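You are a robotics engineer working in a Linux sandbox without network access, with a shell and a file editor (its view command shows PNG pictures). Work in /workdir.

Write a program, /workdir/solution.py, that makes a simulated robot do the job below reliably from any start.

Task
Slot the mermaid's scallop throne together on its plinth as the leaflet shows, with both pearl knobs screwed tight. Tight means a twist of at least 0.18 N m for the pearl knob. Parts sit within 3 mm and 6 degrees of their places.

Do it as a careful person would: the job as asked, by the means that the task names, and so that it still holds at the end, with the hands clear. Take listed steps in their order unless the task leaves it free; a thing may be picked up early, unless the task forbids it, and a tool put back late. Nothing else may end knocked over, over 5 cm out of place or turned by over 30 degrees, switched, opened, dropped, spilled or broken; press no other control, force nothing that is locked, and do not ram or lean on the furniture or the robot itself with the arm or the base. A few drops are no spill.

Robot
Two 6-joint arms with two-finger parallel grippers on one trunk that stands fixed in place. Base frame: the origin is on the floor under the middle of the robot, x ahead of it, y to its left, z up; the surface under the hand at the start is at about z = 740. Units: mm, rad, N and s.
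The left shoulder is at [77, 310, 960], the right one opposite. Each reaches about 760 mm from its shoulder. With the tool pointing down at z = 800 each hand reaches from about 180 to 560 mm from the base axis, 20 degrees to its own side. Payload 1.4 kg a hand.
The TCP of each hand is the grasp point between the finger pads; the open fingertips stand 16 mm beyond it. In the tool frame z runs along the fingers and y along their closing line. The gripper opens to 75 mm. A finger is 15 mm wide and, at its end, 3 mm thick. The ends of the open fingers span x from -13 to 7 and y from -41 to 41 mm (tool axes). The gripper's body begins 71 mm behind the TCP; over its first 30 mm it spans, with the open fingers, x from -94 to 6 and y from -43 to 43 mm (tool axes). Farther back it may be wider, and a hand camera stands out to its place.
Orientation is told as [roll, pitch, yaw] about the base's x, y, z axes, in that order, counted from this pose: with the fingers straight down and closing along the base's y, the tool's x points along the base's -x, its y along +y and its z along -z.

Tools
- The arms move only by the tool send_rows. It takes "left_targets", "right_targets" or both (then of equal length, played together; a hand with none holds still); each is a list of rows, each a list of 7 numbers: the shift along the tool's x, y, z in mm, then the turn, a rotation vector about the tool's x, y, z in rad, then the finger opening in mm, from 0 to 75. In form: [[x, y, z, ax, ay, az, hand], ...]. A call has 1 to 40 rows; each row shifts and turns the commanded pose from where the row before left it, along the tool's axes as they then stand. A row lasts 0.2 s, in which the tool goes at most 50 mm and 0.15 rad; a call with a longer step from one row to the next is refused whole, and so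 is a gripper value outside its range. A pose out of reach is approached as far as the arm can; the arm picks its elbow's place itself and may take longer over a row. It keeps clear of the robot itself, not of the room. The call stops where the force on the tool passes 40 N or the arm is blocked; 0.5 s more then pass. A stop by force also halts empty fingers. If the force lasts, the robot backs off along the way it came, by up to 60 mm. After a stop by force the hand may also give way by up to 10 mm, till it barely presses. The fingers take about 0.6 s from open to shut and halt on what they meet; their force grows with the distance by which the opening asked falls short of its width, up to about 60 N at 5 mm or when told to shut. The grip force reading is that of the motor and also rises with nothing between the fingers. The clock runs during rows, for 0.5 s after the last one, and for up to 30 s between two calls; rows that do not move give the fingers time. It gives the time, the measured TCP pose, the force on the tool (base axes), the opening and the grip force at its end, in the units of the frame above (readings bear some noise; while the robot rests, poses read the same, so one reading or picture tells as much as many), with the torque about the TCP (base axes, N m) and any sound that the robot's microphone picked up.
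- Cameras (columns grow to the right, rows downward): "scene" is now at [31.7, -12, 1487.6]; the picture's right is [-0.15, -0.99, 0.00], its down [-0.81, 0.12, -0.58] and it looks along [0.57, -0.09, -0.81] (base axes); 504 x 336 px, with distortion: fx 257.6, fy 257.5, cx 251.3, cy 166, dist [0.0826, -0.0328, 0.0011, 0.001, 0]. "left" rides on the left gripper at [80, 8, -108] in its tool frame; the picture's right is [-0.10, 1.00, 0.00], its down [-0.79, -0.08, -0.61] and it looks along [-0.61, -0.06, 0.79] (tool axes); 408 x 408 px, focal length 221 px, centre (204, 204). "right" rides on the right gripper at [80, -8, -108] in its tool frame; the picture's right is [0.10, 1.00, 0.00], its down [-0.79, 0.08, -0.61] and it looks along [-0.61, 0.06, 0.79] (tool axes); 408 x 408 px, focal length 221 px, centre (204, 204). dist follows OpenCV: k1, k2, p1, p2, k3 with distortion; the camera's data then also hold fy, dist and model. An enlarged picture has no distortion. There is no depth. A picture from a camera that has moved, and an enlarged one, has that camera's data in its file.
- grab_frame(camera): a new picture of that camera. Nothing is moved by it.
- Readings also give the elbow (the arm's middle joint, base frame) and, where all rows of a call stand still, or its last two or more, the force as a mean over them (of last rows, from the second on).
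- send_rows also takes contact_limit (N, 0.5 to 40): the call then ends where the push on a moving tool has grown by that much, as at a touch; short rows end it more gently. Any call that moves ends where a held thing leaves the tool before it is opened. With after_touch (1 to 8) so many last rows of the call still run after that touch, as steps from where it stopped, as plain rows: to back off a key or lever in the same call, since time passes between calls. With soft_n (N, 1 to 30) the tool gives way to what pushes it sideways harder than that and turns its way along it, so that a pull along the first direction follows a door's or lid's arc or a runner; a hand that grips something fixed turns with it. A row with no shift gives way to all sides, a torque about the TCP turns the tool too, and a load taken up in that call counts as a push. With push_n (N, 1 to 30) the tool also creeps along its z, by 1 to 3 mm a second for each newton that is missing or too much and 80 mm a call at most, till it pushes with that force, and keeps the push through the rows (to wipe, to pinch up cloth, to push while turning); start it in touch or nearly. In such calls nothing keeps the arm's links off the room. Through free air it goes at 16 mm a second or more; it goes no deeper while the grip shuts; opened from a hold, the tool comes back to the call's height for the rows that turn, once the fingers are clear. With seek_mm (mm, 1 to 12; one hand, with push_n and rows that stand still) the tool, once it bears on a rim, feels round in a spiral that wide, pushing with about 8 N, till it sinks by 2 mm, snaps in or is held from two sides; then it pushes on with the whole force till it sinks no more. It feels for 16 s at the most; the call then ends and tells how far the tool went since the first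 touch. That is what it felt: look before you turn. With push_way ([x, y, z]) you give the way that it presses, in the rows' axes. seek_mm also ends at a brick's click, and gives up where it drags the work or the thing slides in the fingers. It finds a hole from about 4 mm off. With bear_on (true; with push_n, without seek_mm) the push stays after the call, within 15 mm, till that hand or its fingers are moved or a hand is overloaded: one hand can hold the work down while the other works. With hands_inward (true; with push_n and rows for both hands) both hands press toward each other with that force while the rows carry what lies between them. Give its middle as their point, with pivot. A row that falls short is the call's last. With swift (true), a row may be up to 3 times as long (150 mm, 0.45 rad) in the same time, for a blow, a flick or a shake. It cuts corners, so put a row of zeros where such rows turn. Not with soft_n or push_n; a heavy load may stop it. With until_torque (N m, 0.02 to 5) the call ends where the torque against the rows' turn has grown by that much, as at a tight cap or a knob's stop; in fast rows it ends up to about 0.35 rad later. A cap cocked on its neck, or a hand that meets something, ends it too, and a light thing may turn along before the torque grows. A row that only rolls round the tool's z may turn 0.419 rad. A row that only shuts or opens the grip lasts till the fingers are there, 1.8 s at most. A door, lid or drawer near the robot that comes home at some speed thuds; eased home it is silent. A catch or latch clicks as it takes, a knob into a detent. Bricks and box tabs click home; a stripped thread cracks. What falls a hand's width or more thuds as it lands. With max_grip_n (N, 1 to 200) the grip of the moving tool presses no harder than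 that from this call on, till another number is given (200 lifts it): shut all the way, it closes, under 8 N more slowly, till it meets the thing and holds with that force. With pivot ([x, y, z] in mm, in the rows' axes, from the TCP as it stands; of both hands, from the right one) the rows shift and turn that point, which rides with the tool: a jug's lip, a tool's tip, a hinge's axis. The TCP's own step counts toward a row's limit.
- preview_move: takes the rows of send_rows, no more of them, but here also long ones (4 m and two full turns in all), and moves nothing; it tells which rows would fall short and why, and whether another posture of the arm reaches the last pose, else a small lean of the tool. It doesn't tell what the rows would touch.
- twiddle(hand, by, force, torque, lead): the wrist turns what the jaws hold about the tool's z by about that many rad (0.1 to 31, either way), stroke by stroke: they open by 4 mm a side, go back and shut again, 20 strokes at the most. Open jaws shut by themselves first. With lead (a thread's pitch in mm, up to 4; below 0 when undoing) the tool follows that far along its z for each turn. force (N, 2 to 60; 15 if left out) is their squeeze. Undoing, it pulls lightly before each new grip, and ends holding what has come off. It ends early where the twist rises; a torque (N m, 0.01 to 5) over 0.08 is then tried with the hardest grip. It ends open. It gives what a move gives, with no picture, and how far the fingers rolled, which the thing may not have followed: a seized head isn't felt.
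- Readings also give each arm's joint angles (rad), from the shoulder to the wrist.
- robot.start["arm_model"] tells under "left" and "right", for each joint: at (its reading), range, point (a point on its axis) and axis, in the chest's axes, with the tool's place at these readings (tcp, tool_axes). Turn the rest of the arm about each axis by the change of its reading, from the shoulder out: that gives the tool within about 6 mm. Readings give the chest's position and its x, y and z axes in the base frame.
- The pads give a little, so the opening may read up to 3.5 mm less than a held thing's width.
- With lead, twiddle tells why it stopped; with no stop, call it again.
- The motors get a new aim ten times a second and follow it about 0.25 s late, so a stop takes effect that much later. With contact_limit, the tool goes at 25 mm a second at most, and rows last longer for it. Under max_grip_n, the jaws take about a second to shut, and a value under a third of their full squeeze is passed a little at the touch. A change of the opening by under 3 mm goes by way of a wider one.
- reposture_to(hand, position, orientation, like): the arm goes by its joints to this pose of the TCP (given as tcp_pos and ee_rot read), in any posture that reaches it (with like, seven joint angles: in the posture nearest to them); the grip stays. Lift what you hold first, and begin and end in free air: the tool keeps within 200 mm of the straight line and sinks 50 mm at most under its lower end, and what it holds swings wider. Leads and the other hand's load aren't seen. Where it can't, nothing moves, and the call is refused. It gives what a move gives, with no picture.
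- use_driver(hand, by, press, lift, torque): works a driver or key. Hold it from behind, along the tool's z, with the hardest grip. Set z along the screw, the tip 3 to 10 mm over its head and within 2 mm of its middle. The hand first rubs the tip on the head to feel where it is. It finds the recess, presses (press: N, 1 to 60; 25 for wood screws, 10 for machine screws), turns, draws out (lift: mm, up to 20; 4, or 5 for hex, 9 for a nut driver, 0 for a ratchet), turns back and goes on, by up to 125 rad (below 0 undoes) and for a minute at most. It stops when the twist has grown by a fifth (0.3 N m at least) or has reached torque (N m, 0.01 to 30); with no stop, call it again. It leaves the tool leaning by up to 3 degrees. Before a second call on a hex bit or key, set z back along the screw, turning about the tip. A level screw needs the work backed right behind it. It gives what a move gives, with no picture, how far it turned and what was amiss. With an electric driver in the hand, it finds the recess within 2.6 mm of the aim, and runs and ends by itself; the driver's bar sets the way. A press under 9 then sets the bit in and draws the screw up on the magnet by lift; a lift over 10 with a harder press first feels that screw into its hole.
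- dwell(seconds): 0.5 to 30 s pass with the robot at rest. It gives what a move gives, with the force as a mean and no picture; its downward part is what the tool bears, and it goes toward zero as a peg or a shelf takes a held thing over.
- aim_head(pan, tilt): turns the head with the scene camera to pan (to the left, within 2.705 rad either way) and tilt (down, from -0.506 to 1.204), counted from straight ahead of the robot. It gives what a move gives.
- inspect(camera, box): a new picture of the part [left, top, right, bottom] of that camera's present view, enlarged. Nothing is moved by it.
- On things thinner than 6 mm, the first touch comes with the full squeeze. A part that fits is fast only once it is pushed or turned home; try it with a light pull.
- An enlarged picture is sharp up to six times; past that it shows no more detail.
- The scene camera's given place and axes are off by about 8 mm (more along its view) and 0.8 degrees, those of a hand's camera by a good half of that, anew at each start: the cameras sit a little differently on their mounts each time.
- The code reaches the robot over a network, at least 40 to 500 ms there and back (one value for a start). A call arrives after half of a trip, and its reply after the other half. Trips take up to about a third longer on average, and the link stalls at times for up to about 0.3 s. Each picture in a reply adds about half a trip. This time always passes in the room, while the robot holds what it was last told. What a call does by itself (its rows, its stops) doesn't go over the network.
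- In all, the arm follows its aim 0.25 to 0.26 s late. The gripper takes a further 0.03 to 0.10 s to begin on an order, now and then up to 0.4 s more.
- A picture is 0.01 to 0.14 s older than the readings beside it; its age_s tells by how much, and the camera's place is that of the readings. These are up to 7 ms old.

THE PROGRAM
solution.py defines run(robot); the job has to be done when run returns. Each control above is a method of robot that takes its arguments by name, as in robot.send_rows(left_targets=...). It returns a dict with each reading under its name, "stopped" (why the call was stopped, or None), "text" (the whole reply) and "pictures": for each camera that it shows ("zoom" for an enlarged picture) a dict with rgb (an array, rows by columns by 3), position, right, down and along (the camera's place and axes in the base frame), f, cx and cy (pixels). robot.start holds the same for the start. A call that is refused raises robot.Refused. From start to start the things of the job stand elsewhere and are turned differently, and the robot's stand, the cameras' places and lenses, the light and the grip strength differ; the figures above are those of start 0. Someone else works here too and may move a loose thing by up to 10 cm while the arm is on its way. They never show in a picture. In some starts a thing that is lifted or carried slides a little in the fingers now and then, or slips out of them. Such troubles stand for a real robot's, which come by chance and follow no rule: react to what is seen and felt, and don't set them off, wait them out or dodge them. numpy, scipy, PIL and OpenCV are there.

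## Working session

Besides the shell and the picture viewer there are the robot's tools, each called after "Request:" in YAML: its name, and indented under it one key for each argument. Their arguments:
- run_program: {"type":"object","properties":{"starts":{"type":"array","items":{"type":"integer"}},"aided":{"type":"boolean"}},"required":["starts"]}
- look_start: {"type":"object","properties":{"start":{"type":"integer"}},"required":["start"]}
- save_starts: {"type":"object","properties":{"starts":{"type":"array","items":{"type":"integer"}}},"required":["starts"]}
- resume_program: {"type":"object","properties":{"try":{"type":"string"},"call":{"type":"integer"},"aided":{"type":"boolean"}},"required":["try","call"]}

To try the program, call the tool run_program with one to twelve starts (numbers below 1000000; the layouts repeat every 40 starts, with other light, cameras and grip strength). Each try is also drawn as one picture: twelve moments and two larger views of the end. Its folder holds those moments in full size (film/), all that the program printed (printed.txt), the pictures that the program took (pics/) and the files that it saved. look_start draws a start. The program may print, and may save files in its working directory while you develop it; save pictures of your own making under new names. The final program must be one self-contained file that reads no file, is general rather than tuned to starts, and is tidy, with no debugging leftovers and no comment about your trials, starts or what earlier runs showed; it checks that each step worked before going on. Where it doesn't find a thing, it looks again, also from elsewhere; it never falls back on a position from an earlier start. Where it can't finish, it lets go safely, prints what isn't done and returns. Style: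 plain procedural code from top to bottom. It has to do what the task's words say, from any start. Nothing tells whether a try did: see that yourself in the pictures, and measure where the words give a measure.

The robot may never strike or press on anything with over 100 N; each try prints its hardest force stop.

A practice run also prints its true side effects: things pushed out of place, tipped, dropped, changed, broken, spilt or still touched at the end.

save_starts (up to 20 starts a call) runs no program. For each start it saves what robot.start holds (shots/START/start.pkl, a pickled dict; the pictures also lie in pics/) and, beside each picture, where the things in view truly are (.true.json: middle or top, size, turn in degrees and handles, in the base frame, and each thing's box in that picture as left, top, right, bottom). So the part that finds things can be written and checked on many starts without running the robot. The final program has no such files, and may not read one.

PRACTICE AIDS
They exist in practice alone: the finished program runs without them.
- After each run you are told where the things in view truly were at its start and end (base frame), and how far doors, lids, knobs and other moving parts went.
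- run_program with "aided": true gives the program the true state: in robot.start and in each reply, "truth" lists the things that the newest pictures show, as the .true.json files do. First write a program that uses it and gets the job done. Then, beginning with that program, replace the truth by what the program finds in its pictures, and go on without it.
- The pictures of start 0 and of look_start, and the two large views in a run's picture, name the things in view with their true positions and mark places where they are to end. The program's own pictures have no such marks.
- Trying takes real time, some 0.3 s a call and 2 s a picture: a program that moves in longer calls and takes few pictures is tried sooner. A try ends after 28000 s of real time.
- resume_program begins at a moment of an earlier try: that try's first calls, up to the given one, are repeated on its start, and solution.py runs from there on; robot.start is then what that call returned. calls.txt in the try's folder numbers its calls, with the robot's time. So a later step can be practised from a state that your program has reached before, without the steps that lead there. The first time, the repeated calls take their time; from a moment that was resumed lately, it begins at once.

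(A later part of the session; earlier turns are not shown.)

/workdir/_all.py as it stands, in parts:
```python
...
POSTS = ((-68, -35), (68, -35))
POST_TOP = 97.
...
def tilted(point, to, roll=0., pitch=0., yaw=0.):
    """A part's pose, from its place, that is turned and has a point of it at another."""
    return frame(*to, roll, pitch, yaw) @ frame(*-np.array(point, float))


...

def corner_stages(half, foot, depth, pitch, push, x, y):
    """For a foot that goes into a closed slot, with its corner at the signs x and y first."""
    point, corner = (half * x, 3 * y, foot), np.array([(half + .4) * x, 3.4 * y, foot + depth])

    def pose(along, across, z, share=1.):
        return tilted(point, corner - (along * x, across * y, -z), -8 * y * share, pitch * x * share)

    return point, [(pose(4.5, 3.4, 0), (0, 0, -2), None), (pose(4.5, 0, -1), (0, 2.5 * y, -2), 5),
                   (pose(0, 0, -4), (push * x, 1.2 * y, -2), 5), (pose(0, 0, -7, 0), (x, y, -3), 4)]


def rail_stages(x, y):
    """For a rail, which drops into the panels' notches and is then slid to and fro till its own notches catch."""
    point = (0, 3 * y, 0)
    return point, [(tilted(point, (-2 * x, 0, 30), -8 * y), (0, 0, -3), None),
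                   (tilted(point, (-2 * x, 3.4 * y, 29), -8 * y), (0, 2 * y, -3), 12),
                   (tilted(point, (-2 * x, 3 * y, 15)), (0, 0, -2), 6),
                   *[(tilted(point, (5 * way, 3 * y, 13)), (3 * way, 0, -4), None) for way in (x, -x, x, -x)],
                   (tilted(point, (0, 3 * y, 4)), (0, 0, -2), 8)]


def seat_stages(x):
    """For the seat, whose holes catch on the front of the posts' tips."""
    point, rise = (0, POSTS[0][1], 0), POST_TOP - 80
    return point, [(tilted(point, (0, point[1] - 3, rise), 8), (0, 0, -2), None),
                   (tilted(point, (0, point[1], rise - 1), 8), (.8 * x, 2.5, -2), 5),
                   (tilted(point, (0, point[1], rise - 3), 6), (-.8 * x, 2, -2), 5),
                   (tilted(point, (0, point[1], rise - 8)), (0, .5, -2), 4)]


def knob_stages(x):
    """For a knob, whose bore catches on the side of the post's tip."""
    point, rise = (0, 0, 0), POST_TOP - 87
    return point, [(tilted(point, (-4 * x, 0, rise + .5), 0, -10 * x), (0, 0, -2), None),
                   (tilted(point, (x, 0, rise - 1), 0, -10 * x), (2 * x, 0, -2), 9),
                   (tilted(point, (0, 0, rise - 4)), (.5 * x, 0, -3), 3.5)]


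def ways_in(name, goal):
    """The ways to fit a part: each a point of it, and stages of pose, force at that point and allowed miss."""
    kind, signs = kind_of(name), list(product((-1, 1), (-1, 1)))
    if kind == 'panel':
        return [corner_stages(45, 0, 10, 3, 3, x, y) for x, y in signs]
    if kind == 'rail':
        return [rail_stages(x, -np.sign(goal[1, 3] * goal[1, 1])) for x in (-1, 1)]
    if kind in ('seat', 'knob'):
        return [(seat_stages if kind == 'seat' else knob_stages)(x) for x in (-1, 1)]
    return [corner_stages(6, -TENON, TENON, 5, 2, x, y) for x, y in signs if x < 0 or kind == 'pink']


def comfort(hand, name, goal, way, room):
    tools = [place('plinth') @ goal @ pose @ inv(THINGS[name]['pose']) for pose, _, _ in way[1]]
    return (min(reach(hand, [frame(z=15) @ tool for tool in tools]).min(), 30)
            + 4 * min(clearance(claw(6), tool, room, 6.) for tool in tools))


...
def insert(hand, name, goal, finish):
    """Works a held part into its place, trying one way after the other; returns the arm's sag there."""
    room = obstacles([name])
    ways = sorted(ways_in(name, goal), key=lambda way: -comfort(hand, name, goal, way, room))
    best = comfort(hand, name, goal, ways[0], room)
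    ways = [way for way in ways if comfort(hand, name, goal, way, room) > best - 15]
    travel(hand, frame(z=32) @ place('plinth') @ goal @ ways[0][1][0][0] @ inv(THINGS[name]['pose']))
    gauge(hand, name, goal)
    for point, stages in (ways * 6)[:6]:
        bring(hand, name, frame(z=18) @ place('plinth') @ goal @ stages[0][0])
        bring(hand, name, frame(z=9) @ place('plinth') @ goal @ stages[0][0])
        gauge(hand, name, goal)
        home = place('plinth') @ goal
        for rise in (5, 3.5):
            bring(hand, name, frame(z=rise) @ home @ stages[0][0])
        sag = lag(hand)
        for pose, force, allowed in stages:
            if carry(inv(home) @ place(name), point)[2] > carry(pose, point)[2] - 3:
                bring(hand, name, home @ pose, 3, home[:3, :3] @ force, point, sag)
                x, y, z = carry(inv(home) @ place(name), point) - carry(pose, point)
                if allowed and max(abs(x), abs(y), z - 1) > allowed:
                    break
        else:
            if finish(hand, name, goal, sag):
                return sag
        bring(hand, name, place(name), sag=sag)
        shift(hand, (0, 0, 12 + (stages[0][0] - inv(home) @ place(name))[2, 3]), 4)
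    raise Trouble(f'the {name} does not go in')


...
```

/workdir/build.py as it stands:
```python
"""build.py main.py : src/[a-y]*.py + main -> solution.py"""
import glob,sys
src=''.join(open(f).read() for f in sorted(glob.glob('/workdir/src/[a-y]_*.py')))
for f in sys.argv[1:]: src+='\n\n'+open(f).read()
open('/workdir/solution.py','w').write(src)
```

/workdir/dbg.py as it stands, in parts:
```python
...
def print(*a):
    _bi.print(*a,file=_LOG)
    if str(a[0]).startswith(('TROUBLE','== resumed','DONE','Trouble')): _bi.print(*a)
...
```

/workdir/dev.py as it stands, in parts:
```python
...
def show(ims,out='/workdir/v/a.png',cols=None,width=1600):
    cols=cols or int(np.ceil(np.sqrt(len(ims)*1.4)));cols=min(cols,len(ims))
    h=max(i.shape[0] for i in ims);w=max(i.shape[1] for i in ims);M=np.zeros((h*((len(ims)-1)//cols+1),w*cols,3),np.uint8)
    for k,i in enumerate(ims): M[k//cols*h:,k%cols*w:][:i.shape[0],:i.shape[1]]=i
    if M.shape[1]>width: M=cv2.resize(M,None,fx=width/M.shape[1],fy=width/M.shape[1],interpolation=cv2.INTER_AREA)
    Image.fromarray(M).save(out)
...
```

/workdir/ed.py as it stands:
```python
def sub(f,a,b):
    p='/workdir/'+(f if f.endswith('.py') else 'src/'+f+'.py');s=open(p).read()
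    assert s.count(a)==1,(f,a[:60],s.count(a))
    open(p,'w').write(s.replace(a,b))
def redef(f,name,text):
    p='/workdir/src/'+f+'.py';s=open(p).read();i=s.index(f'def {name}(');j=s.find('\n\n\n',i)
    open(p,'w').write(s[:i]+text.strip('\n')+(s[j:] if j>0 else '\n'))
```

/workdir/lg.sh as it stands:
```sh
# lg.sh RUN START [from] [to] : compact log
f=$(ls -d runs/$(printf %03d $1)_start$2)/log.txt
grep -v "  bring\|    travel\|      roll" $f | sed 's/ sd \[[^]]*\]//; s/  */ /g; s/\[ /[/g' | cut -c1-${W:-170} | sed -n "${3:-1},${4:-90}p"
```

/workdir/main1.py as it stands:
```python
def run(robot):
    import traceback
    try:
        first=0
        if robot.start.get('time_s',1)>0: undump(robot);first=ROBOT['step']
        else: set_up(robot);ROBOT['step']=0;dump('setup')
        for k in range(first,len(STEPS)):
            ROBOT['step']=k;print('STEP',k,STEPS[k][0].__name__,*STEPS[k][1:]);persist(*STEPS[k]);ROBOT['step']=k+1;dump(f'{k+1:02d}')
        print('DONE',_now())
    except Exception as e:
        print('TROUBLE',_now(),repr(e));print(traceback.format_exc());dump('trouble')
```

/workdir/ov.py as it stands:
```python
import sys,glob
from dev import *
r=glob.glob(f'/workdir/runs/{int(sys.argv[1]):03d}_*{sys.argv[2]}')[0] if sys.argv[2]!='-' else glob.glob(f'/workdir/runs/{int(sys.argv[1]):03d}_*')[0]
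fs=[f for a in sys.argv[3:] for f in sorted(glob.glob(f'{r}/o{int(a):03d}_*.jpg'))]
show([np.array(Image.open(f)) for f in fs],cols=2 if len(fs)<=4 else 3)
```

```bash
cd /workdir; sed -n '/STEP 4 fit rail 1/,/STEP 6/p' runs/031_start10/log.txt | grep -v "spot\|sight\|travel\|F \[0. 0. 0.\]" | sed 's/ sd \[[^]]*\]//; s/  */ /g; s/\[ /[/g; s/ lag.*//' | cut -c1-130 | head -90
```

```text
STEP 4 fit rail 1
TAKE [242s #115] rail 1 right tilt 0 reach [73.2]
 remeasure rail 1 True share [88 83] [-0.1 -0.3 -0. -0.6 -0.3 0. ] o14
 at grip [253s #121] [-0.7 -1. -0.9 0. -0.1 -0.1]
 taken [256s #123] width 5.4
 in_hand rail 1 [95. 0.] [0.1 -0.3 -0. -0.1 -0. -0.3] o15
 gauged [262s #126] [3.5 5.2 63.7] [8. -0.3 0.1]
 in_hand rail 1 [92. 0.] [0. 0.1 -0.1 -0.1 0. -0.1] o16
 gauged [266s #130] [1.9 3.9 40.7] [8.1 0. 0.1]
 bring 133 F [0. 0. -3.] want [2. 0. 30.] miss [0.1 -3.4 -6.3] ang [7. 0.2 -0.2]
 bring 134 F [0. 0. -2.] want [2. -3. 15.] miss [-0.5 -0.9 -0.1] ang [0.2 -0.2 -0.1]
 bring 135 F [-3. -0. -4.] want [-5. -3. 13.] miss [-4.7 -0.4 1.6] ang [-0.2 1. -0.1]
 bring 136 F [3. 0. -4.] want [5. -3. 13.] miss [5.1 -0.2 0.9] ang [-0.1 -1.5 -0.3]
 bring 137 F [-3. -0. -4.] want [-5. -3. 13.] miss [-4.8 -0.7 1.2] ang [-0.3 1. -0. ]
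 bring 138 F [3. 0. -4.] want [5. -3. 13.] miss [5.8 -0.6 1.2] ang [-0.2 -1.6 -0.3]
 bring 139 F [0. 0. -2.] want [0. -3. 4.] miss [5.2 -0.1 9.5] ang [0.1 -1. -0.2]
 in_hand rail 1 [95. 0.] [-0. -0.1 -0.1 -0.1 0.1 0.1] o17
 gauged [296s #145] [-1.9 3.9 42. ] [8.1 0.4 -0.3]
 bring 148 F [0. 0. -3.] want [-2. -0. 30.] miss [0. -3.7 -6.5] ang [7.2 0.1 -0.1]
 bring 149 F [0. 0. -2.] want [-2. -3. 15.] miss [-1.8 -0.3 -0.7] ang [0.3 -0.1 0.1]
 bring 150 F [3. 0. -4.] want [5. -3. 13.] miss [1.8 -0.7 0.4] ang [-0.1 -0.8 -0.1]
 bring 151 F [-3. -0. -4.] want [-5. -3. 13.] miss [-6. -0.4 -0.1] ang [-0.1 1.5 0.2]
 bring 152 F [3. 0. -4.] want [5. -3. 13.] miss [3.6 -1.2 -0.3] ang [-0.2 -0.7 -0.3]
 bring 153 F [-3. -0. -4.] want [-5. -3. 13.] miss [-6.3 -0.6 -0.2] ang [-0.2 1.5 0.2]
 bring 154 F [0. 0. -2.] want [0. -3. 4.] miss [-4.7 0.8 8.8] ang [0.3 0.6 0. ]
 wiggled [-5.2 0.4 10.3] [0.1 1.2 -0.3]
 in_hand rail 1 [89. 0.] [0.5 -0. -1. -0. -0.6 -0.1] o18
 gauged [330s #161] [1.6 4.7 46.4] [8.7 0.9 -0. ]
 bring 164 F [0. 0. -3.] want [2. -0. 30.] miss [-0.8 -4.2 -5.9] ang [7. 0.1 0. ]
 bring 165 F [0. 0. -2.] want [2. -3. 15.] miss [0.3 -1.1 0.8] ang [0.4 -0.4 0.1]
 bring 166 F [-3. -0. -4.] want [-5. -3. 13.] miss [-3.8 -0.8 2. ] ang [0. 0.7 0.3]
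 bring 167 F [3. 0. -4.] want [5. -3. 13.] miss [3.8 -0.6 0.9] ang [-0.1 -0.6 -0.4]
 bring 168 F [-3. -0. -4.] want [-5. -3. 13.] miss [-5.1 -0.6 0.7] ang [-0.3 1.5 0.1]
 bring 169 F [3. 0. -4.] want [5. -3. 13.] miss [4.7 -1.6 0.7] ang [-0.2 -1. -0.4]
 bring 170 F [0. 0. -2.] want [0. -3. 4.] miss [2.6 -0.4 9.8] ang [0.3 -0.2 -0.1]
 in_hand rail 1 [96. 0.] [-0.5 0. 1.4 -0. -1.1 0. ] o19
 gauged [360s #176] [-3.9 4.9 41.4] [8.9 1.7 -0.1]
 bring 179 F [0. 0. -3.] want [-2. -0. 30.] miss [-0.7 -3.3 -6.4] ang [7.3 -0.1 -0.2]
 bring 180 F [0. 0. -2.] want [-2. -3. 15.] miss [-2.1 -0.5 -0.5] ang [0.6 -0.2 -0.3]
 bring 181 F [3. -0. -4.] want [5. -3. 13.] miss [-1.1 -1. 0.9] ang [0.2 -0.7 -0.3]
 bring 182 F [-3. 0. -4.] want [-5. -3. 13.] miss [-7. -0.8 0.9] ang [0.3 0.5 0.3]
 bring 183 F [3. -0. -4.] want [5. -3. 13.] miss [-1.2 -1.3 1. ] ang [0. -0.7 -0.2]
 bring 184 F [-3. 0. -4.] want [-5. -3. 13.] miss [-6.8 -0.6 1.2] ang [0.3 0.5 0.2]
 bring 185 F [0. 0. -2.] want [0. -3. 4.] miss [-3.5 0.6 9.8] ang [0.8 -0.2 -0.1]
 in_hand rail 1 [95. 0.] [0.1 0. -0.3 0.1 0. -0. ] o20
 gauged [390s #191] [1.6 3.9 45.5] [9.1 -0.1 -0. ]
 bring 194 F [0. 0. -3.] want [2. 0. 30.] miss [-1.3 -3.5 -6.6] ang [7. 0.4 0.1]
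 bring 195 F [0. 0. -2.] want [2. -3. 15.] miss [-0.8 -1.1 -1.1] ang [-0.2 0.5 0.2]
 bring 196 F [-3. 0. -4.] want [-5. -3. 13.] miss [-6.5 -0.9 -0.1] ang [-0.5 2.3 0.3]
 bring 197 F [3. -0. -4.] want [5. -3. 13.] miss [2.2 -1.2 0.5] ang [-0.4 0.1 -0.1]
 bring 198 F [-3. 0. -4.] want [-5. -3. 13.] miss [-6.1 -0.7 -0. ] ang [-0.4 2.3 0.5]
 bring 199 F [3. -0. -4.] want [5. -3. 13.] miss [2.5 -0.4 0.3] ang [-0.3 0.1 -0.1]
 bring 200 F [0. 0. -2.] want [0. -3. 4.] miss [1.3 -0.4 8.9] ang [-0.1 0.7 0.2]
 wiggled [-1. -0.6 9.3] [-0.1 0.8 -0. ]
 in_hand rail 1 [88. 0.] [-0.4 0.1 3.5 0.1 -7.9 0. ] o21
 gauged [423s #207] [-6.6 4.5 41. ] [8.7 8.9 0.3]
 bring 210 F [0. 0. -3.] want [-2. -0. 30.] miss [-2.2 -3.5 -4.5] ang [7.2 0.4 -0.1]
 bring 211 F [0. 0. -2.] want [-2. -3. 15.] miss [-3.8 -1.6 -1.5] ang [0.1 0.2 0.2]
 bring 212 F [3. -0. -4.] want [5. -3. 13.] miss [4.2 -2.1 -1.9] ang [-0.3 -0.9 -0.3]
 bring 213 F [-3. 0. -4.] want [-5. -3. 13.] miss [-6.6 -1.3 -6. ] ang [-0.4 0.8 0.3]
 bring 214 F [0. 0. -2.] want [0. -3. 4.] miss [-5.3 -1.6 -4.7] ang [-0.3 0.3 0.3]
 wiggled [-5.7 -2.1 -2.8] [-0.8 0.8 -0.3]
 in_hand rail 1 [95. 0.] [0. 0.1 -0. -0. -0.1 0. ] o22
 gauged [442s #217] [0.4 -1. -2.2] [-0.9 0.4 -0.2]
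 remeasure rail 1 True share [87 86] [0.6 -0.2 0.5 -0.5 -0.7 -0. ] o23
PLACED [449s #222] rail 1 [0.6 -0.2 0.5] [-0.5 -0.7 -0. ] 
== state 05 [449s #222] real 792
STEP 5 fit rail 2
TAKE [449s #222] rail 2 right tilt 0 reach [71.]
 remeasure rail 2 True share [88 86] [0. -0.1 -0.1 -0.2 -0.5 -0.1] o24
 at grip [460s #228] [0.4 -0.9 -0.4 -0.1 -0.3 0. ]
 taken [463s #230] width 5.3
 in_hand rail 2 [91. 79.] [0.1 -0.2 -0.4 -0.2 -0. -0.4] o25
 gauged [468s #233] [4. 1.5 65.5] [-8. -0.1 0.3]
 in_hand rail 2 [90. 94.] [-0. 0. 0.1 0. -0.1 0. ] o26
 gauged [472s #237] [1.2 -4.2 37.6] [-8.1 -0. 0.1]
 bring 240 F [0. 0. -3.] want [2. 0. 30.] miss [-0.9 -0.2 -4.3] ang [-8.1 0.3 0. ]
 bring 241 F [0. 0. -2.] want [2. 3. 15.] miss [1.5 -3.1 -0.1] ang [-0.9 -0.1 -0.3]
 bring 242 F [-3. 0. -4.] want [-5. 3. 13.] miss [-0.6 -3.6 1.6] ang [-0.5 0.3 0. ]
 bring 243 F [3. -0. -4.] want [5. 3. 13.] miss [2.7 -3.5 1.6] ang [-0.5 -0.5 -0.3]
 bring 244 F [-3. 0. -4.] want [-5. 3. 13.] miss [-0.6 -3. 1.6] ang [-0.4 0.3 -0. ]
 bring 245 F [3. -0. -4.] want [5. 3. 13.] miss [2.6 -3.2 1.6] ang [-0.4 -0.6 -0.4]
 bring 246 F [0. 0. -2.] want [-0. 3. 4.] miss [3.3 -2. 10.1] ang [-0.4 -0.2 -0.4]
 in_hand rail 2 [90. 64.] [0. -0.1 -0.2 0.1 -0. -0. ] o27
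 gauged [501s #252] [-3.9 -3.2 40.9] [-7.2 0. 0.1]
 bring 255 F [0. 0. -3.] want [-2. -0. 30.] miss [-1.5 -1. -6.7] ang [-8.6 0.2 0.1]
 bring 256 F [0. 0. -2.] want [-2. 3. 15.] miss [0.6 -4.4 -0.1] ang [-1.5 -0.1 0. ]
 bring 257 F [3. -0. -4.] want [5. 3. 13.] miss [1.2 -5.1 1.2] ang [-1. -0.4 -0.3]
 bring 258 F [-3. 0. -4.] want [-5. 3. 13.] miss [-1.8 -4.1 1.1] ang [-0.9 0.4 0.1]
 bring 259 F [3. -0. -4.] want [5. 3. 13.] miss [1.3 -4.7 1.2] ang [-1. -0.5 -0.2]
```

```bash
cd /workdir; python3 - <<'E'
from ed import *
redef('k_fit','corner_stages','''
def stage(pose, force, allowed=None, stride=3.):
    """A pose for a part, the force at its leading point, the miss that is allowed there, and the mm a row."""
    return pose, force, allowed, stride


def corner_stages(half, foot, depth, pitch, push, x, y):
    """For a foot that goes into a closed slot, with its corner at the signs x and y first."""
    point, corner = (half * x, 3 * y, foot), np.array([(half + .4) * x, 3.4 * y, foot + depth])

    def pose(along, across, z, share=1.):
        return tilted(point, corner - (along * x, across * y, -z), -8 * y * share, pitch * x * share)

    return point, [stage(pose(4.5, 3.4, 0), (0, 0, -2)), stage(pose(4.5, 0, -1), (0, 2.5 * y, -2), 5),
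                   stage(pose(0, 0, -4), (push * x, 1.2 * y, -2), 5), stage(pose(0, 0, -7, 0), (x, y, -3), 4)]
''')
redef('k_fit','rail_stages','''
def rail_stages(x, y):
    """For a rail, which drops into the panels' notches and is then slid slowly to and fro till its own notches catch."""
    point = (0, 3 * y, 0)
    return point, [stage(tilted(point, (-2 * x, 0, 30), -8 * y), (0, 0, -3)),
                   stage(tilted(point, (-2 * x, 3.4 * y, 29), -8 * y), (0, 2 * y, -3), 12),
                   stage(tilted(point, (-2 * x, 3 * y, 15)), (0, 0, -2), 6),
                   *[stage(tilted(point, (5 * way, 3 * y, 13)), (2.7 * way, 0, -4), None, 1.) for way in (x, -x, x, -x)],
                   stage(tilted(point, (0, 3 * y, 4)), (0, 0, -2), 8)]
''')
redef('k_fit','seat_stages','''
def seat_stages(x):
    """For the seat, whose holes catch on the front of the posts' tips."""
    point, rise = (0, POSTS[0][1], 0), POST_TOP - 80
    return point, [stage(tilted(point, (0, point[1] - 3, rise), 8), (0, 0, -2)),
                   stage(tilted(point, (0, point[1], rise - 1), 8), (.8 * x, 2.5, -2), 5),
                   stage(tilted(point, (0, point[1], rise - 3), 6), (-.8 * x, 2, -2), 5),
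                   stage(tilted(point, (0, point[1], rise - 8)), (0, .5, -2), 4)]
''')
redef('k_fit','knob_stages','''
def knob_stages(x):
    """For a knob, whose bore catches on the side of the post's tip."""
    point, rise = (0, 0, 0), POST_TOP - 87
    return point, [stage(tilted(point, (-4 * x, 0, rise + .5), 0, -10 * x), (0, 0, -2)),
                   stage(tilted(point, (x, 0, rise - 1), 0, -10 * x), (2 * x, 0, -2), 9),
                   stage(tilted(point, (0, 0, rise - 4)), (.5 * x, 0, -3), 3.5)]
''')
sub('k_fit',"each a point of it, and stages of pose, force at that point and allowed miss.","each a leading point of it and a list of stages.")
sub('k_fit',"for pose, _, _ in way[1]]","for pose, *_ in way[1]]")
sub('k_fit',"for pose, force, allowed in stages:","for pose, force, allowed, stride in stages:")
sub('k_fit',"home @ pose, 3, home[:3, :3]","home @ pose, stride, home[:3, :3]")
E
python3 build.py dbg.py main1.py; python3 -c "import dev"; grep -n "== state" runs/031_start0/log.txt | tail -7;  grep -n "== state" runs/031_start2/log.txt | tail -6
```

```text
780:== state 18 [1460s #878] real 2260
816:== state 19 [1513s #907] real 2332
830:== state trouble918 [1530s #918] real 2354
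834:== state trouble926 [1542s #926] real 2386
837:== state trouble931 [1547s #931] real 2399
841:== state trouble936 [1552s #936] real 2411
853:== state trouble [1558s #941] real 2424
618:== state 17 [1221s #717] real 1924
628:== state trouble720 [1226s #720] real 1931
634:== state trouble724 [1234s #724] real 1935
640:== state trouble728 [1239s #728] real 1939
650:== state trouble737 [1252s #737] real 1953
664:== state trouble [1260s #741] real 1958
```

Request:
resume_program:
  try: "031_start0"
  call: 907

```text
start 0: the program ran to its end; ended at 1836 s after 195 calls; force stops 0; side effects: none; picture: runs/032_start0/film.png
truly, at the start (base frame, mm): throne plinth middle [508.0, -123.0, 789.0], turned -102.0 degrees; teal side panel middle [441.0, -441.0, 783.0], turned -110.0 degrees; blue cross rail middle [362.0, -412.0, 763.0], turned -110.0 degrees; teal side panel middle [480.0, -456.0, 783.0], turned -110.0 degrees; blue cross rail middle [401.0, -427.0, 763.0], turned -110.0 degrees; throne seat middle [426.0, -270.0, 751.0], turned -26.0 degrees; pink shell rib middle [580.0, 255.0, 808.0], turned -99.0 degrees; yellow shell rib middle [603.0, 131.0, 803.0], turned -99.0 degrees; yellow shell rib middle [479.0, 151.0, 803.0], turned -99.0 degrees; orange shell rib middle [535.0, 240.0, 792.0], turned -99.0 degrees; orange shell rib middle [618.0, 227.0, 792.0], turned -99.0 degrees; purple shell rib middle [562.0, 138.0, 780.0], turned -99.0 degrees; purple shell rib middle [494.0, 250.0, 780.0], turned -99.0 degrees; red velvet cushion middle [592.0, 18.0, 749.0], turned -7.0 degrees; pearl knob middle [422.0, 21.0, 752.0], turned 107.0 degrees; pearl knob middle [319.0, -160.0, 752.0], turned 179.0 degrees
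truly, at the end (base frame, mm): throne plinth middle [383.0, -7.0, 789.0], turned -82.0 degrees; teal side panel middle [376.0, 38.0, 785.0], turned 8.0 degrees; teal side panel middle [389.0, -51.0, 785.0], turned 8.0 degrees; throne seat middle [383.0, -6.0, 831.0], turned -82.0 degrees; pink shell rib middle [423.0, -1.0, 889.0], turned 98.0 degrees; yellow shell rib middle [429.0, -40.0, 884.0], turned -82.0 degrees; yellow shell rib middle [417.0, 38.0, 884.0], turned 98.0 degrees; orange shell rib middle [413.0, 63.0, 873.0], turned 98.0 degrees; orange shell rib middle [432.0, -64.0, 873.0], turned -82.0 degrees; purple shell rib middle [411.0, 80.0, 860.0], turned 98.0 degrees; purple shell rib middle [435.0, -81.0, 860.0], turned -82.0 degrees; red velvet cushion middle [373.0, -9.0, 836.0], turned 98.0 degrees; pearl knob middle [358.0, -79.0, 839.0], turned 157.0 degrees; pearl knob middle [338.0, 56.0, 839.0], turned 43.0 degrees; panel rack middle [420.0, -434.0, 748.0], turned -110.0 degrees; tail fabric middle [469.0, 394.0, 748.0], turned -13.0 degrees
== resumed 031_start0/state_19.pkl 2.1
Trouble: the cushion is not quite in its place
Trouble: no hand can fit the cushion
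Trouble: no hand can fit the cushion
Trouble: no hand can fit the cushion
Trouble: no hand can fit the cushion
TROUBLE [1835s #1102] Trouble('the attempts are used up')
```

```bash
cd /workdir; sh lg.sh 32 0 1 400 | grep -v "spot \|in_hand\|gauged\|sight.*True\|at grip\|== state" | cut -c1-170 | head -50; sed -n '/fit cushion/,/Trouble/p' runs/032_start0/log.txt | sed 's/ sd \[[^]]*\]//; s/  */ /g; s/\[ /[/g' | cut -c1-150 | head -40
```

```text
== resumed 031_start0/state_19.pkl 2.1
STEP 19 fit yellow 1
TAKE [1512s #907] yellow 1 left tilt 30 reach [39.4]
 remeasure yellow 1 True share [88 94] [0.2 0. 0.1 -0.3 -0. -0. ] o1
 wiggled [-1.2 -0.3 32.9 -0.1 -0.1 0.3]
 taken [1528s #917] width 4.9 lag [1.4 3.1 2.6] z 55.3
 wiggled [-0.4 -0.7 0.1 -0.7 -0.2 -0.4]
 remeasure yellow 1 True share [70 96] [-0.1 -0.2 0.3 -0.4 3. 1.1] o5
PLACED [1559s #938] yellow 1 [-0.1 -0.2 0.3] [-0.4 3. 1.1] 
STEP 20 fit yellow 2
TAKE [1559s #938] yellow 2 left tilt 20 reach [37.7]
 remeasure yellow 2 True share [79 91] [0.1 -0.2 0.1 -0.8 -0.3 -0.7] o6
 wiggled [-2. -2.4 31.2 -0.9 0.2 0.1]
 taken [1580s #946] width 4.8 lag [1.6 2.7 2.8] z 53.5
 wiggled [0.3 1.8 -1.7 -0.1 -0.2 -0.3]
 remeasure yellow 2 True share [76 96] [0.3 0.2 0.4 -0.4 2.9 -0.1] o14
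PLACED [1674s #1008] yellow 2 [0.3 0.2 0.4] [-0.4 2.9 -0.1] 
STEP 21 return_rack
DRAG [1674s #1008] rib rack from [468.6 238.8] -102 to [521.7 214.9] -96
 remeasure pink 1 True share [78 96] [-0.1 0.1 0.2 0.1 0. 0.3] o15
 dragged [1700s #1022] [512.9 224.8] -105 o16
STEP 22 fit pink 1
TAKE [1700s #1022] pink 1 left tilt 35 reach [33.5]
 remeasure pink 1 True share [85 89] [0.2 -0.3 0.4 0.3 0.3 2.4] o17
 wiggled [0.1 0.9 31.4 -0.1 0.1 0.1]
 taken [1717s #1030] width 5.0 lag [2.2 4.3 3.2] z 54.3
 wiggled [-0.1 1.5 -0.8 0. 0.1 -0.2]
 remeasure pink 1 True share [75 96] [0.1 0.6 0.6 -0. -0. -0. ] o21
PLACED [1760s #1052] pink 1 [0.1 0.6 0.6] [-0. -0. -0.] 
STEP 23 fit cushion
TAKE [1760s #1052] cushion right tilt 15 reach [32.1]
 remeasure cushion True share [69] sd [-4.8 2.4 0. 0. -0. -2.2] o22
 taken [1780s #1061] width 52.9 lag [3.2 -3.8 -3.3] z 22.6
 remeasure cushion True share [90 63] [-2. 3. -0.6 0.1 -1. -0.2] o25
 FAIL check_place the cushion is not quite in its place share [90 63]
Trouble: the cushion is not quite in its place
LOOK [1813s #1079]
Trouble: no hand can fit the cushion
LOOK [1826s #1087]
Trouble: no hand can fit the cushion
LOOK [1829s #1092]
Trouble: no hand can fit the cushion
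LOOK [1832s #1097]
Trouble: no hand can fit the cushion
TROUBLE [1835s #1102] Trouble('the attempts are used up')
Traceback (most recent call last):
 File "solution.py", line 2141, in run
 ROBOT['step']=k;print('STEP',k,STEPS[k][0].__name__,*STEPS[k][1:]);persist(*STEPS[k]);ROBOT['step']=k+1;dump(f'{k+1:02d}')
 ~~~~~~~^^^^^^^^^^^
 File "solution.py", line 2002, in persist
STEP 23 fit cushion
TAKE [1760s #1052] cushion right tilt 15 reach [32.1]
 travel [1767s #1053] left [-0.2 -5. 0.6 -0.1 -0. 0.2]
 travel [1772s #1054] right [6.2 0. -9.7 -0.8 -0. -0.6]
 sight right True share [77] err [-3.1 12.6 1.6] [1.9 -2.9 -0.6] 
 remeasure cushion True share [69] sd [-4.8 2.4 0. 0. -0. -2.2] o22
 at grip [1776s #1059] [0.6 -0.6 -0.2 0.3 0.1 0.2]
 taken [1780s #1061] width 52.9 lag [3.2 -3.8 -3.3] z 22.6
 travel [1798s #1063] right [-2.1 0.7 -9.8 1.2 -0.2 0.4]
 bring 1064 F [0. 0. 0.] want [0. 0. 0.] miss [-0.3 -0.5 2.1] ang [-0.2 -0. 0.4] lag [3.1 -3.8 -10.7]
 spot plinth share [86] [378. 5.2] -81.5
 sight right True share [72] err [-11.2 17. -3.5] [2.1 -0.8 -0.7] 
 in_hand cushion [65. 45.] [-0.9 -0.1 -0.5 -0.1 -1.1 -0.1] o23
 gauged [1800s #1066] [2.3 1.2 30. ] [-11.9 -1.6 0.7]
 bring 1067 F [0. 0. 0.] want [0. 0.6 14.6] miss [-0.6 1.9 -2.7] ang [-11. -0.1 -0. ] lag [4.5 -3. -8.1]
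 spot plinth share [89] [378.1 5.1] -81.5
 sight right True share [70] err [-10.1 17.1 -4. ] [2.3 -1. -0.7] 
 in_hand cushion [67. 42.] [0.1 -0. -0. -0.2 -0.3 0. ] o24
 gauged [1803s #1069] [-0.4 1.3 11.7] [-11. -0.6 -0.1]
 bring 1070 F [0. 0. 0.] want [0. 0.6 10.6] miss [-0.2 -1.5 -0.2] ang [-12. -0.3 0.2] lag [3. -2.9 -7.8]
 bring 1071 F [0. 0. 0.] want [0. 0.6 9.1] miss [-0.1 -0.9 0.5] ang [-12.2 0. -0.4] lag [2.1 -3. -8.4]
 bring 1074 F [-0. -0. -1.5] want [-0.1 1. 6.1] miss [-0.3 0.4 -1.9] ang [-11.8 0.3 -0.1] lag [0.9 -2.1 -12.8]
 bring 1075 F [0. 0. 0.] want [-0.4 1.3 4.2] miss [0.1 -0. 0.5] ang [-12.1 0.4 0. ] lag [2.3 -2.9 -10.2]
 spot plinth share [83] [378. 5.2] -81.5
 sight right True share [77] err [-9.3 16.4 -4.2] [2.3 -0.9 -0.8] 
 remeasure cushion True share [90 63] [-2. 3. -0.6 0.1 -1. -0.2] o25
 FAIL check_place the cushion is not quite in its place share [90 63]
Trouble: the cushion is not quite in its place
```

View /workdir/runs/032_start0/film.png

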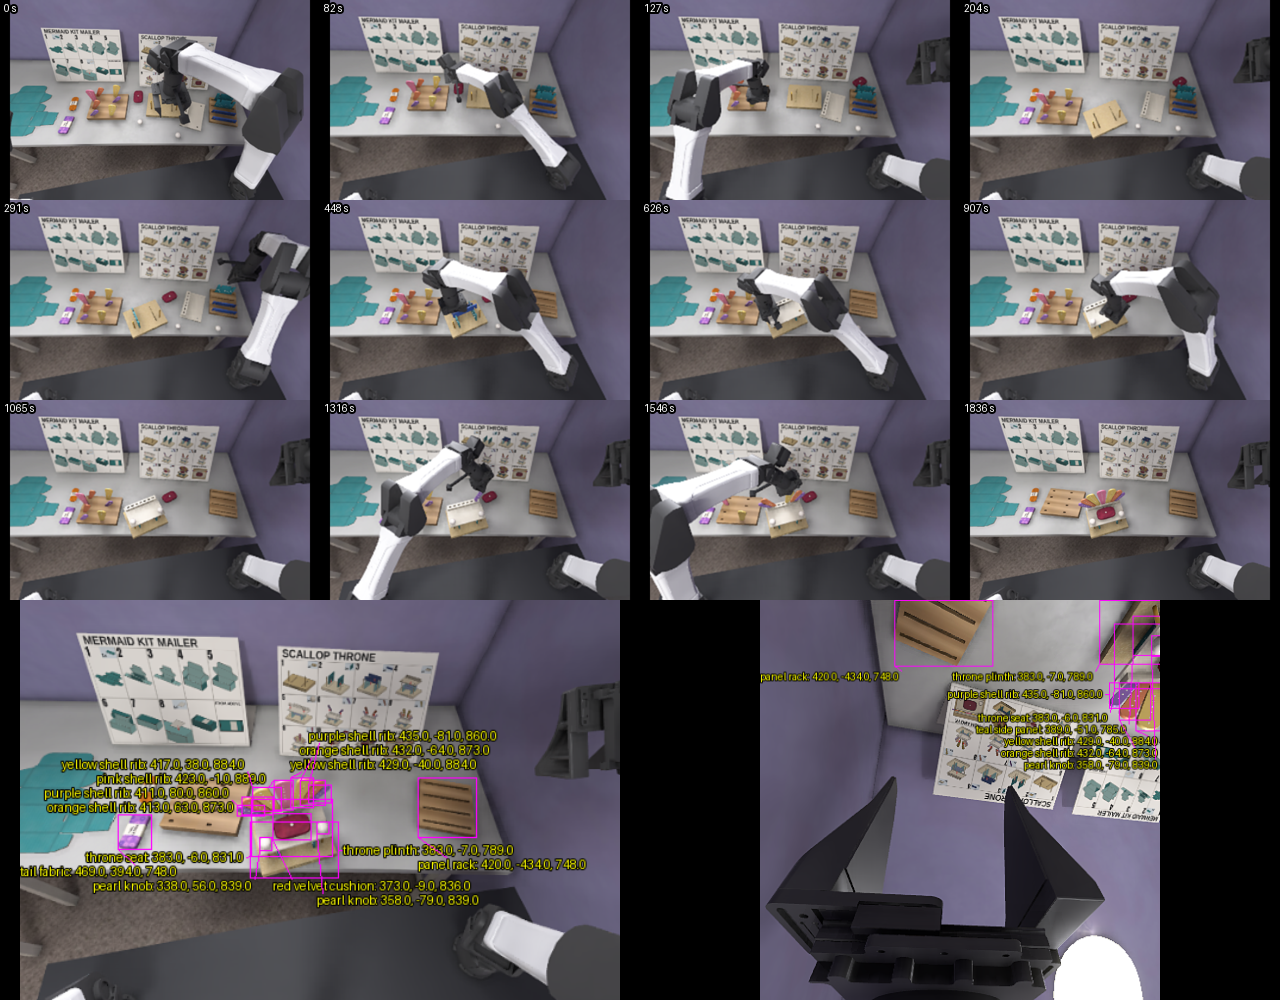

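```bash
cd /workdir; python3 ov.py 32 start0 24 25
```

```text
(no output)
```

View /workdir/v/a.png

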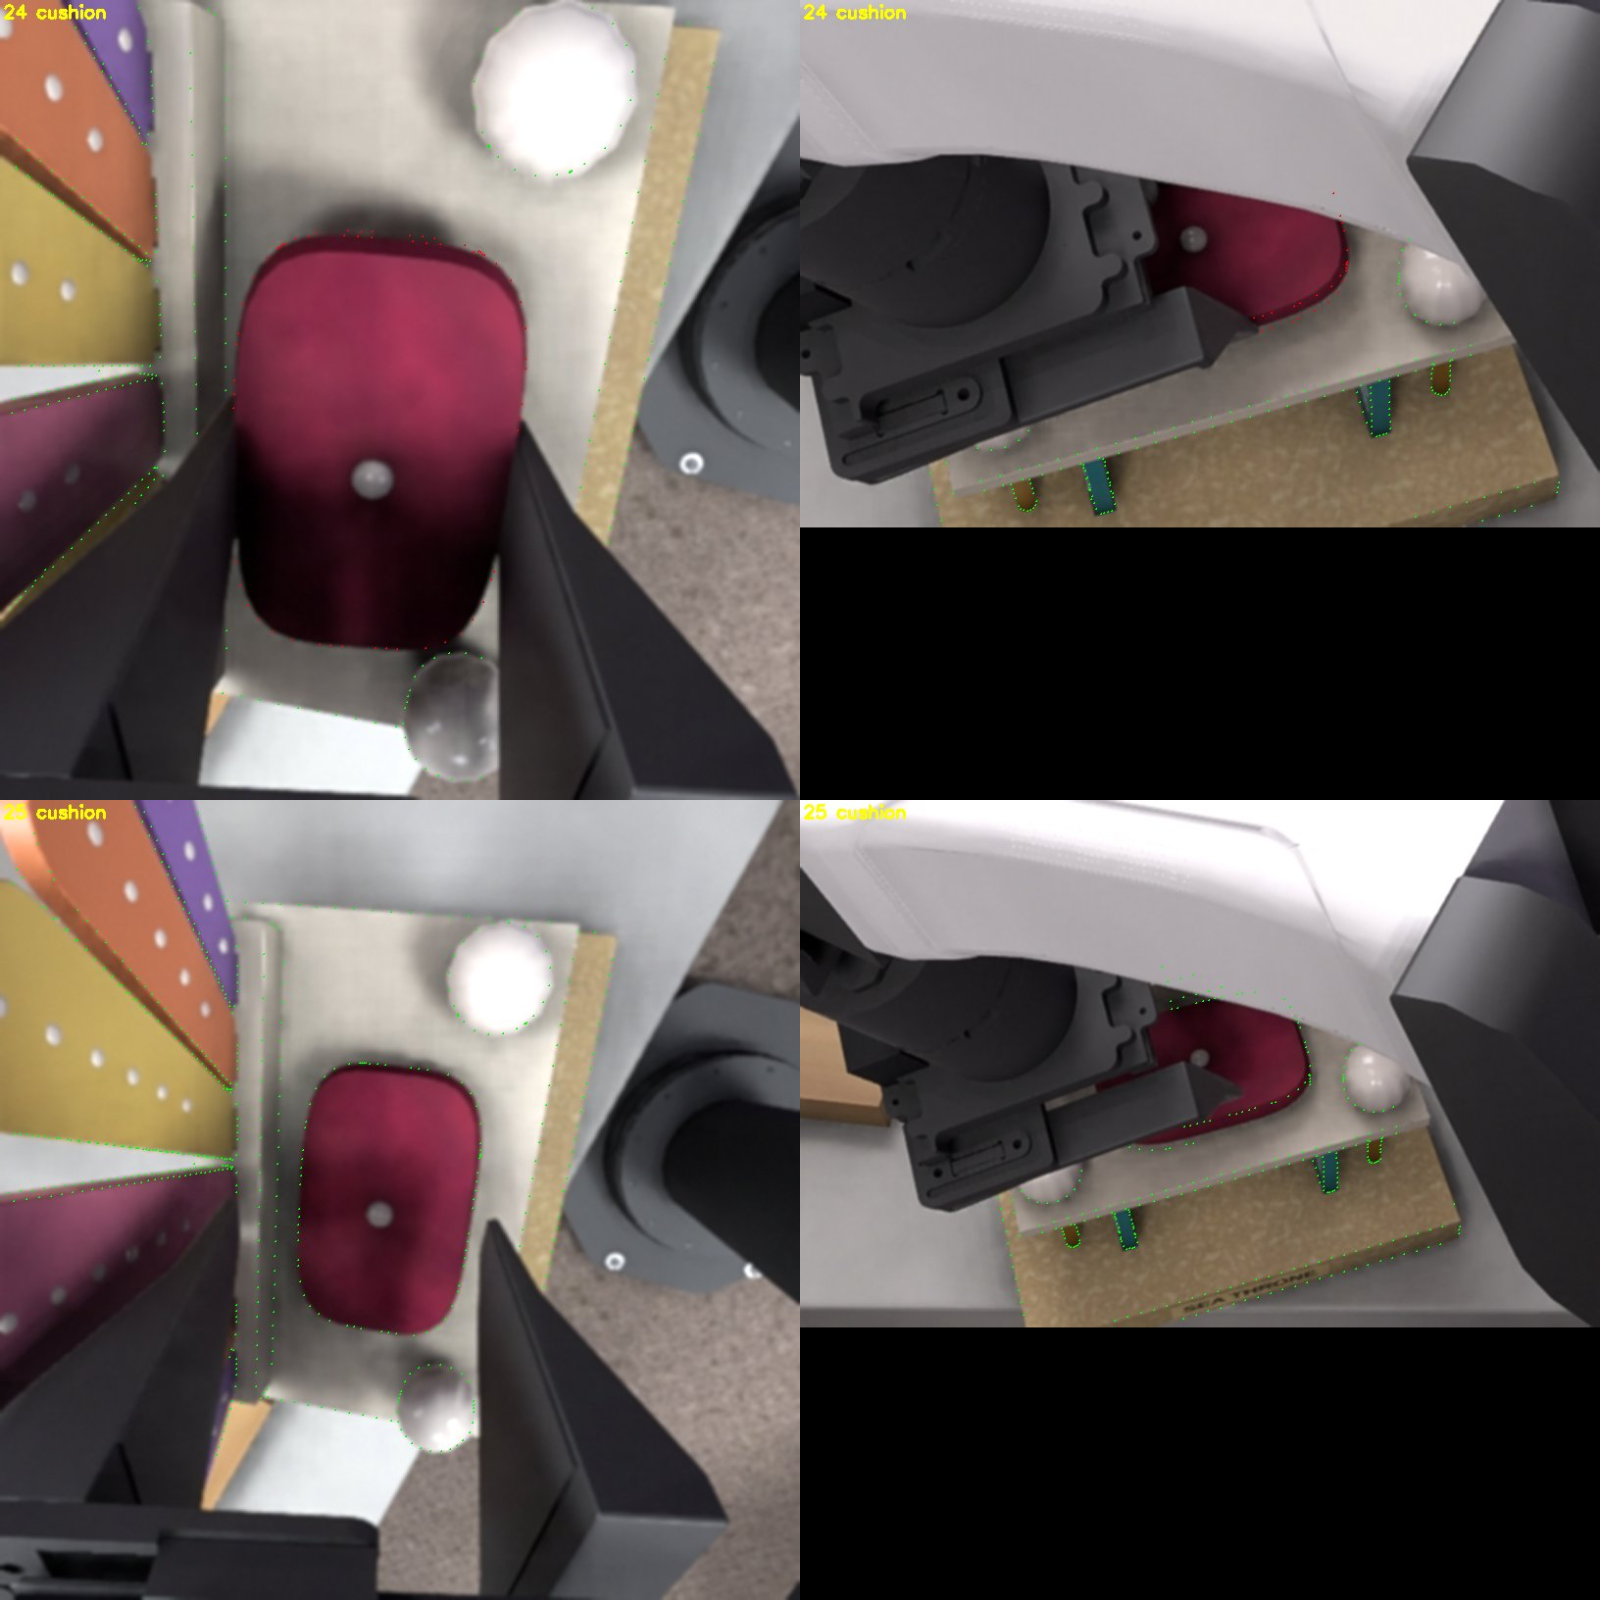

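```bash
cd /workdir; python3 - <<'E'
from dev import *
fs=['runs/031_start0/o003_0.jpg']+sorted(glob.glob('runs/031_start0/o00[2-4]_*.jpg')+glob.glob('runs/031_start0/o009_*.jpg')+glob.glob('runs/031_start0/o010_*.jpg')+glob.glob('runs/032_start0/o022_*.jpg')+glob.glob('runs/031_start3/o00[3-6]_0.jpg'))
ims=[np.array(Image.open(f)) for f in fs]
keep=[]
for f,im in zip(fs,ims):
    r,g,b=np.moveaxis(im.astype(float)+3,2,0);m=(r>2.1*g)&(b>.85*g)&(b<.75*r)
    if m.mean()>.05: keep.append(cv2.resize(im,(520,520)))
print(len(keep));show(keep[:6],cols=3)
E
```

```text
5
```

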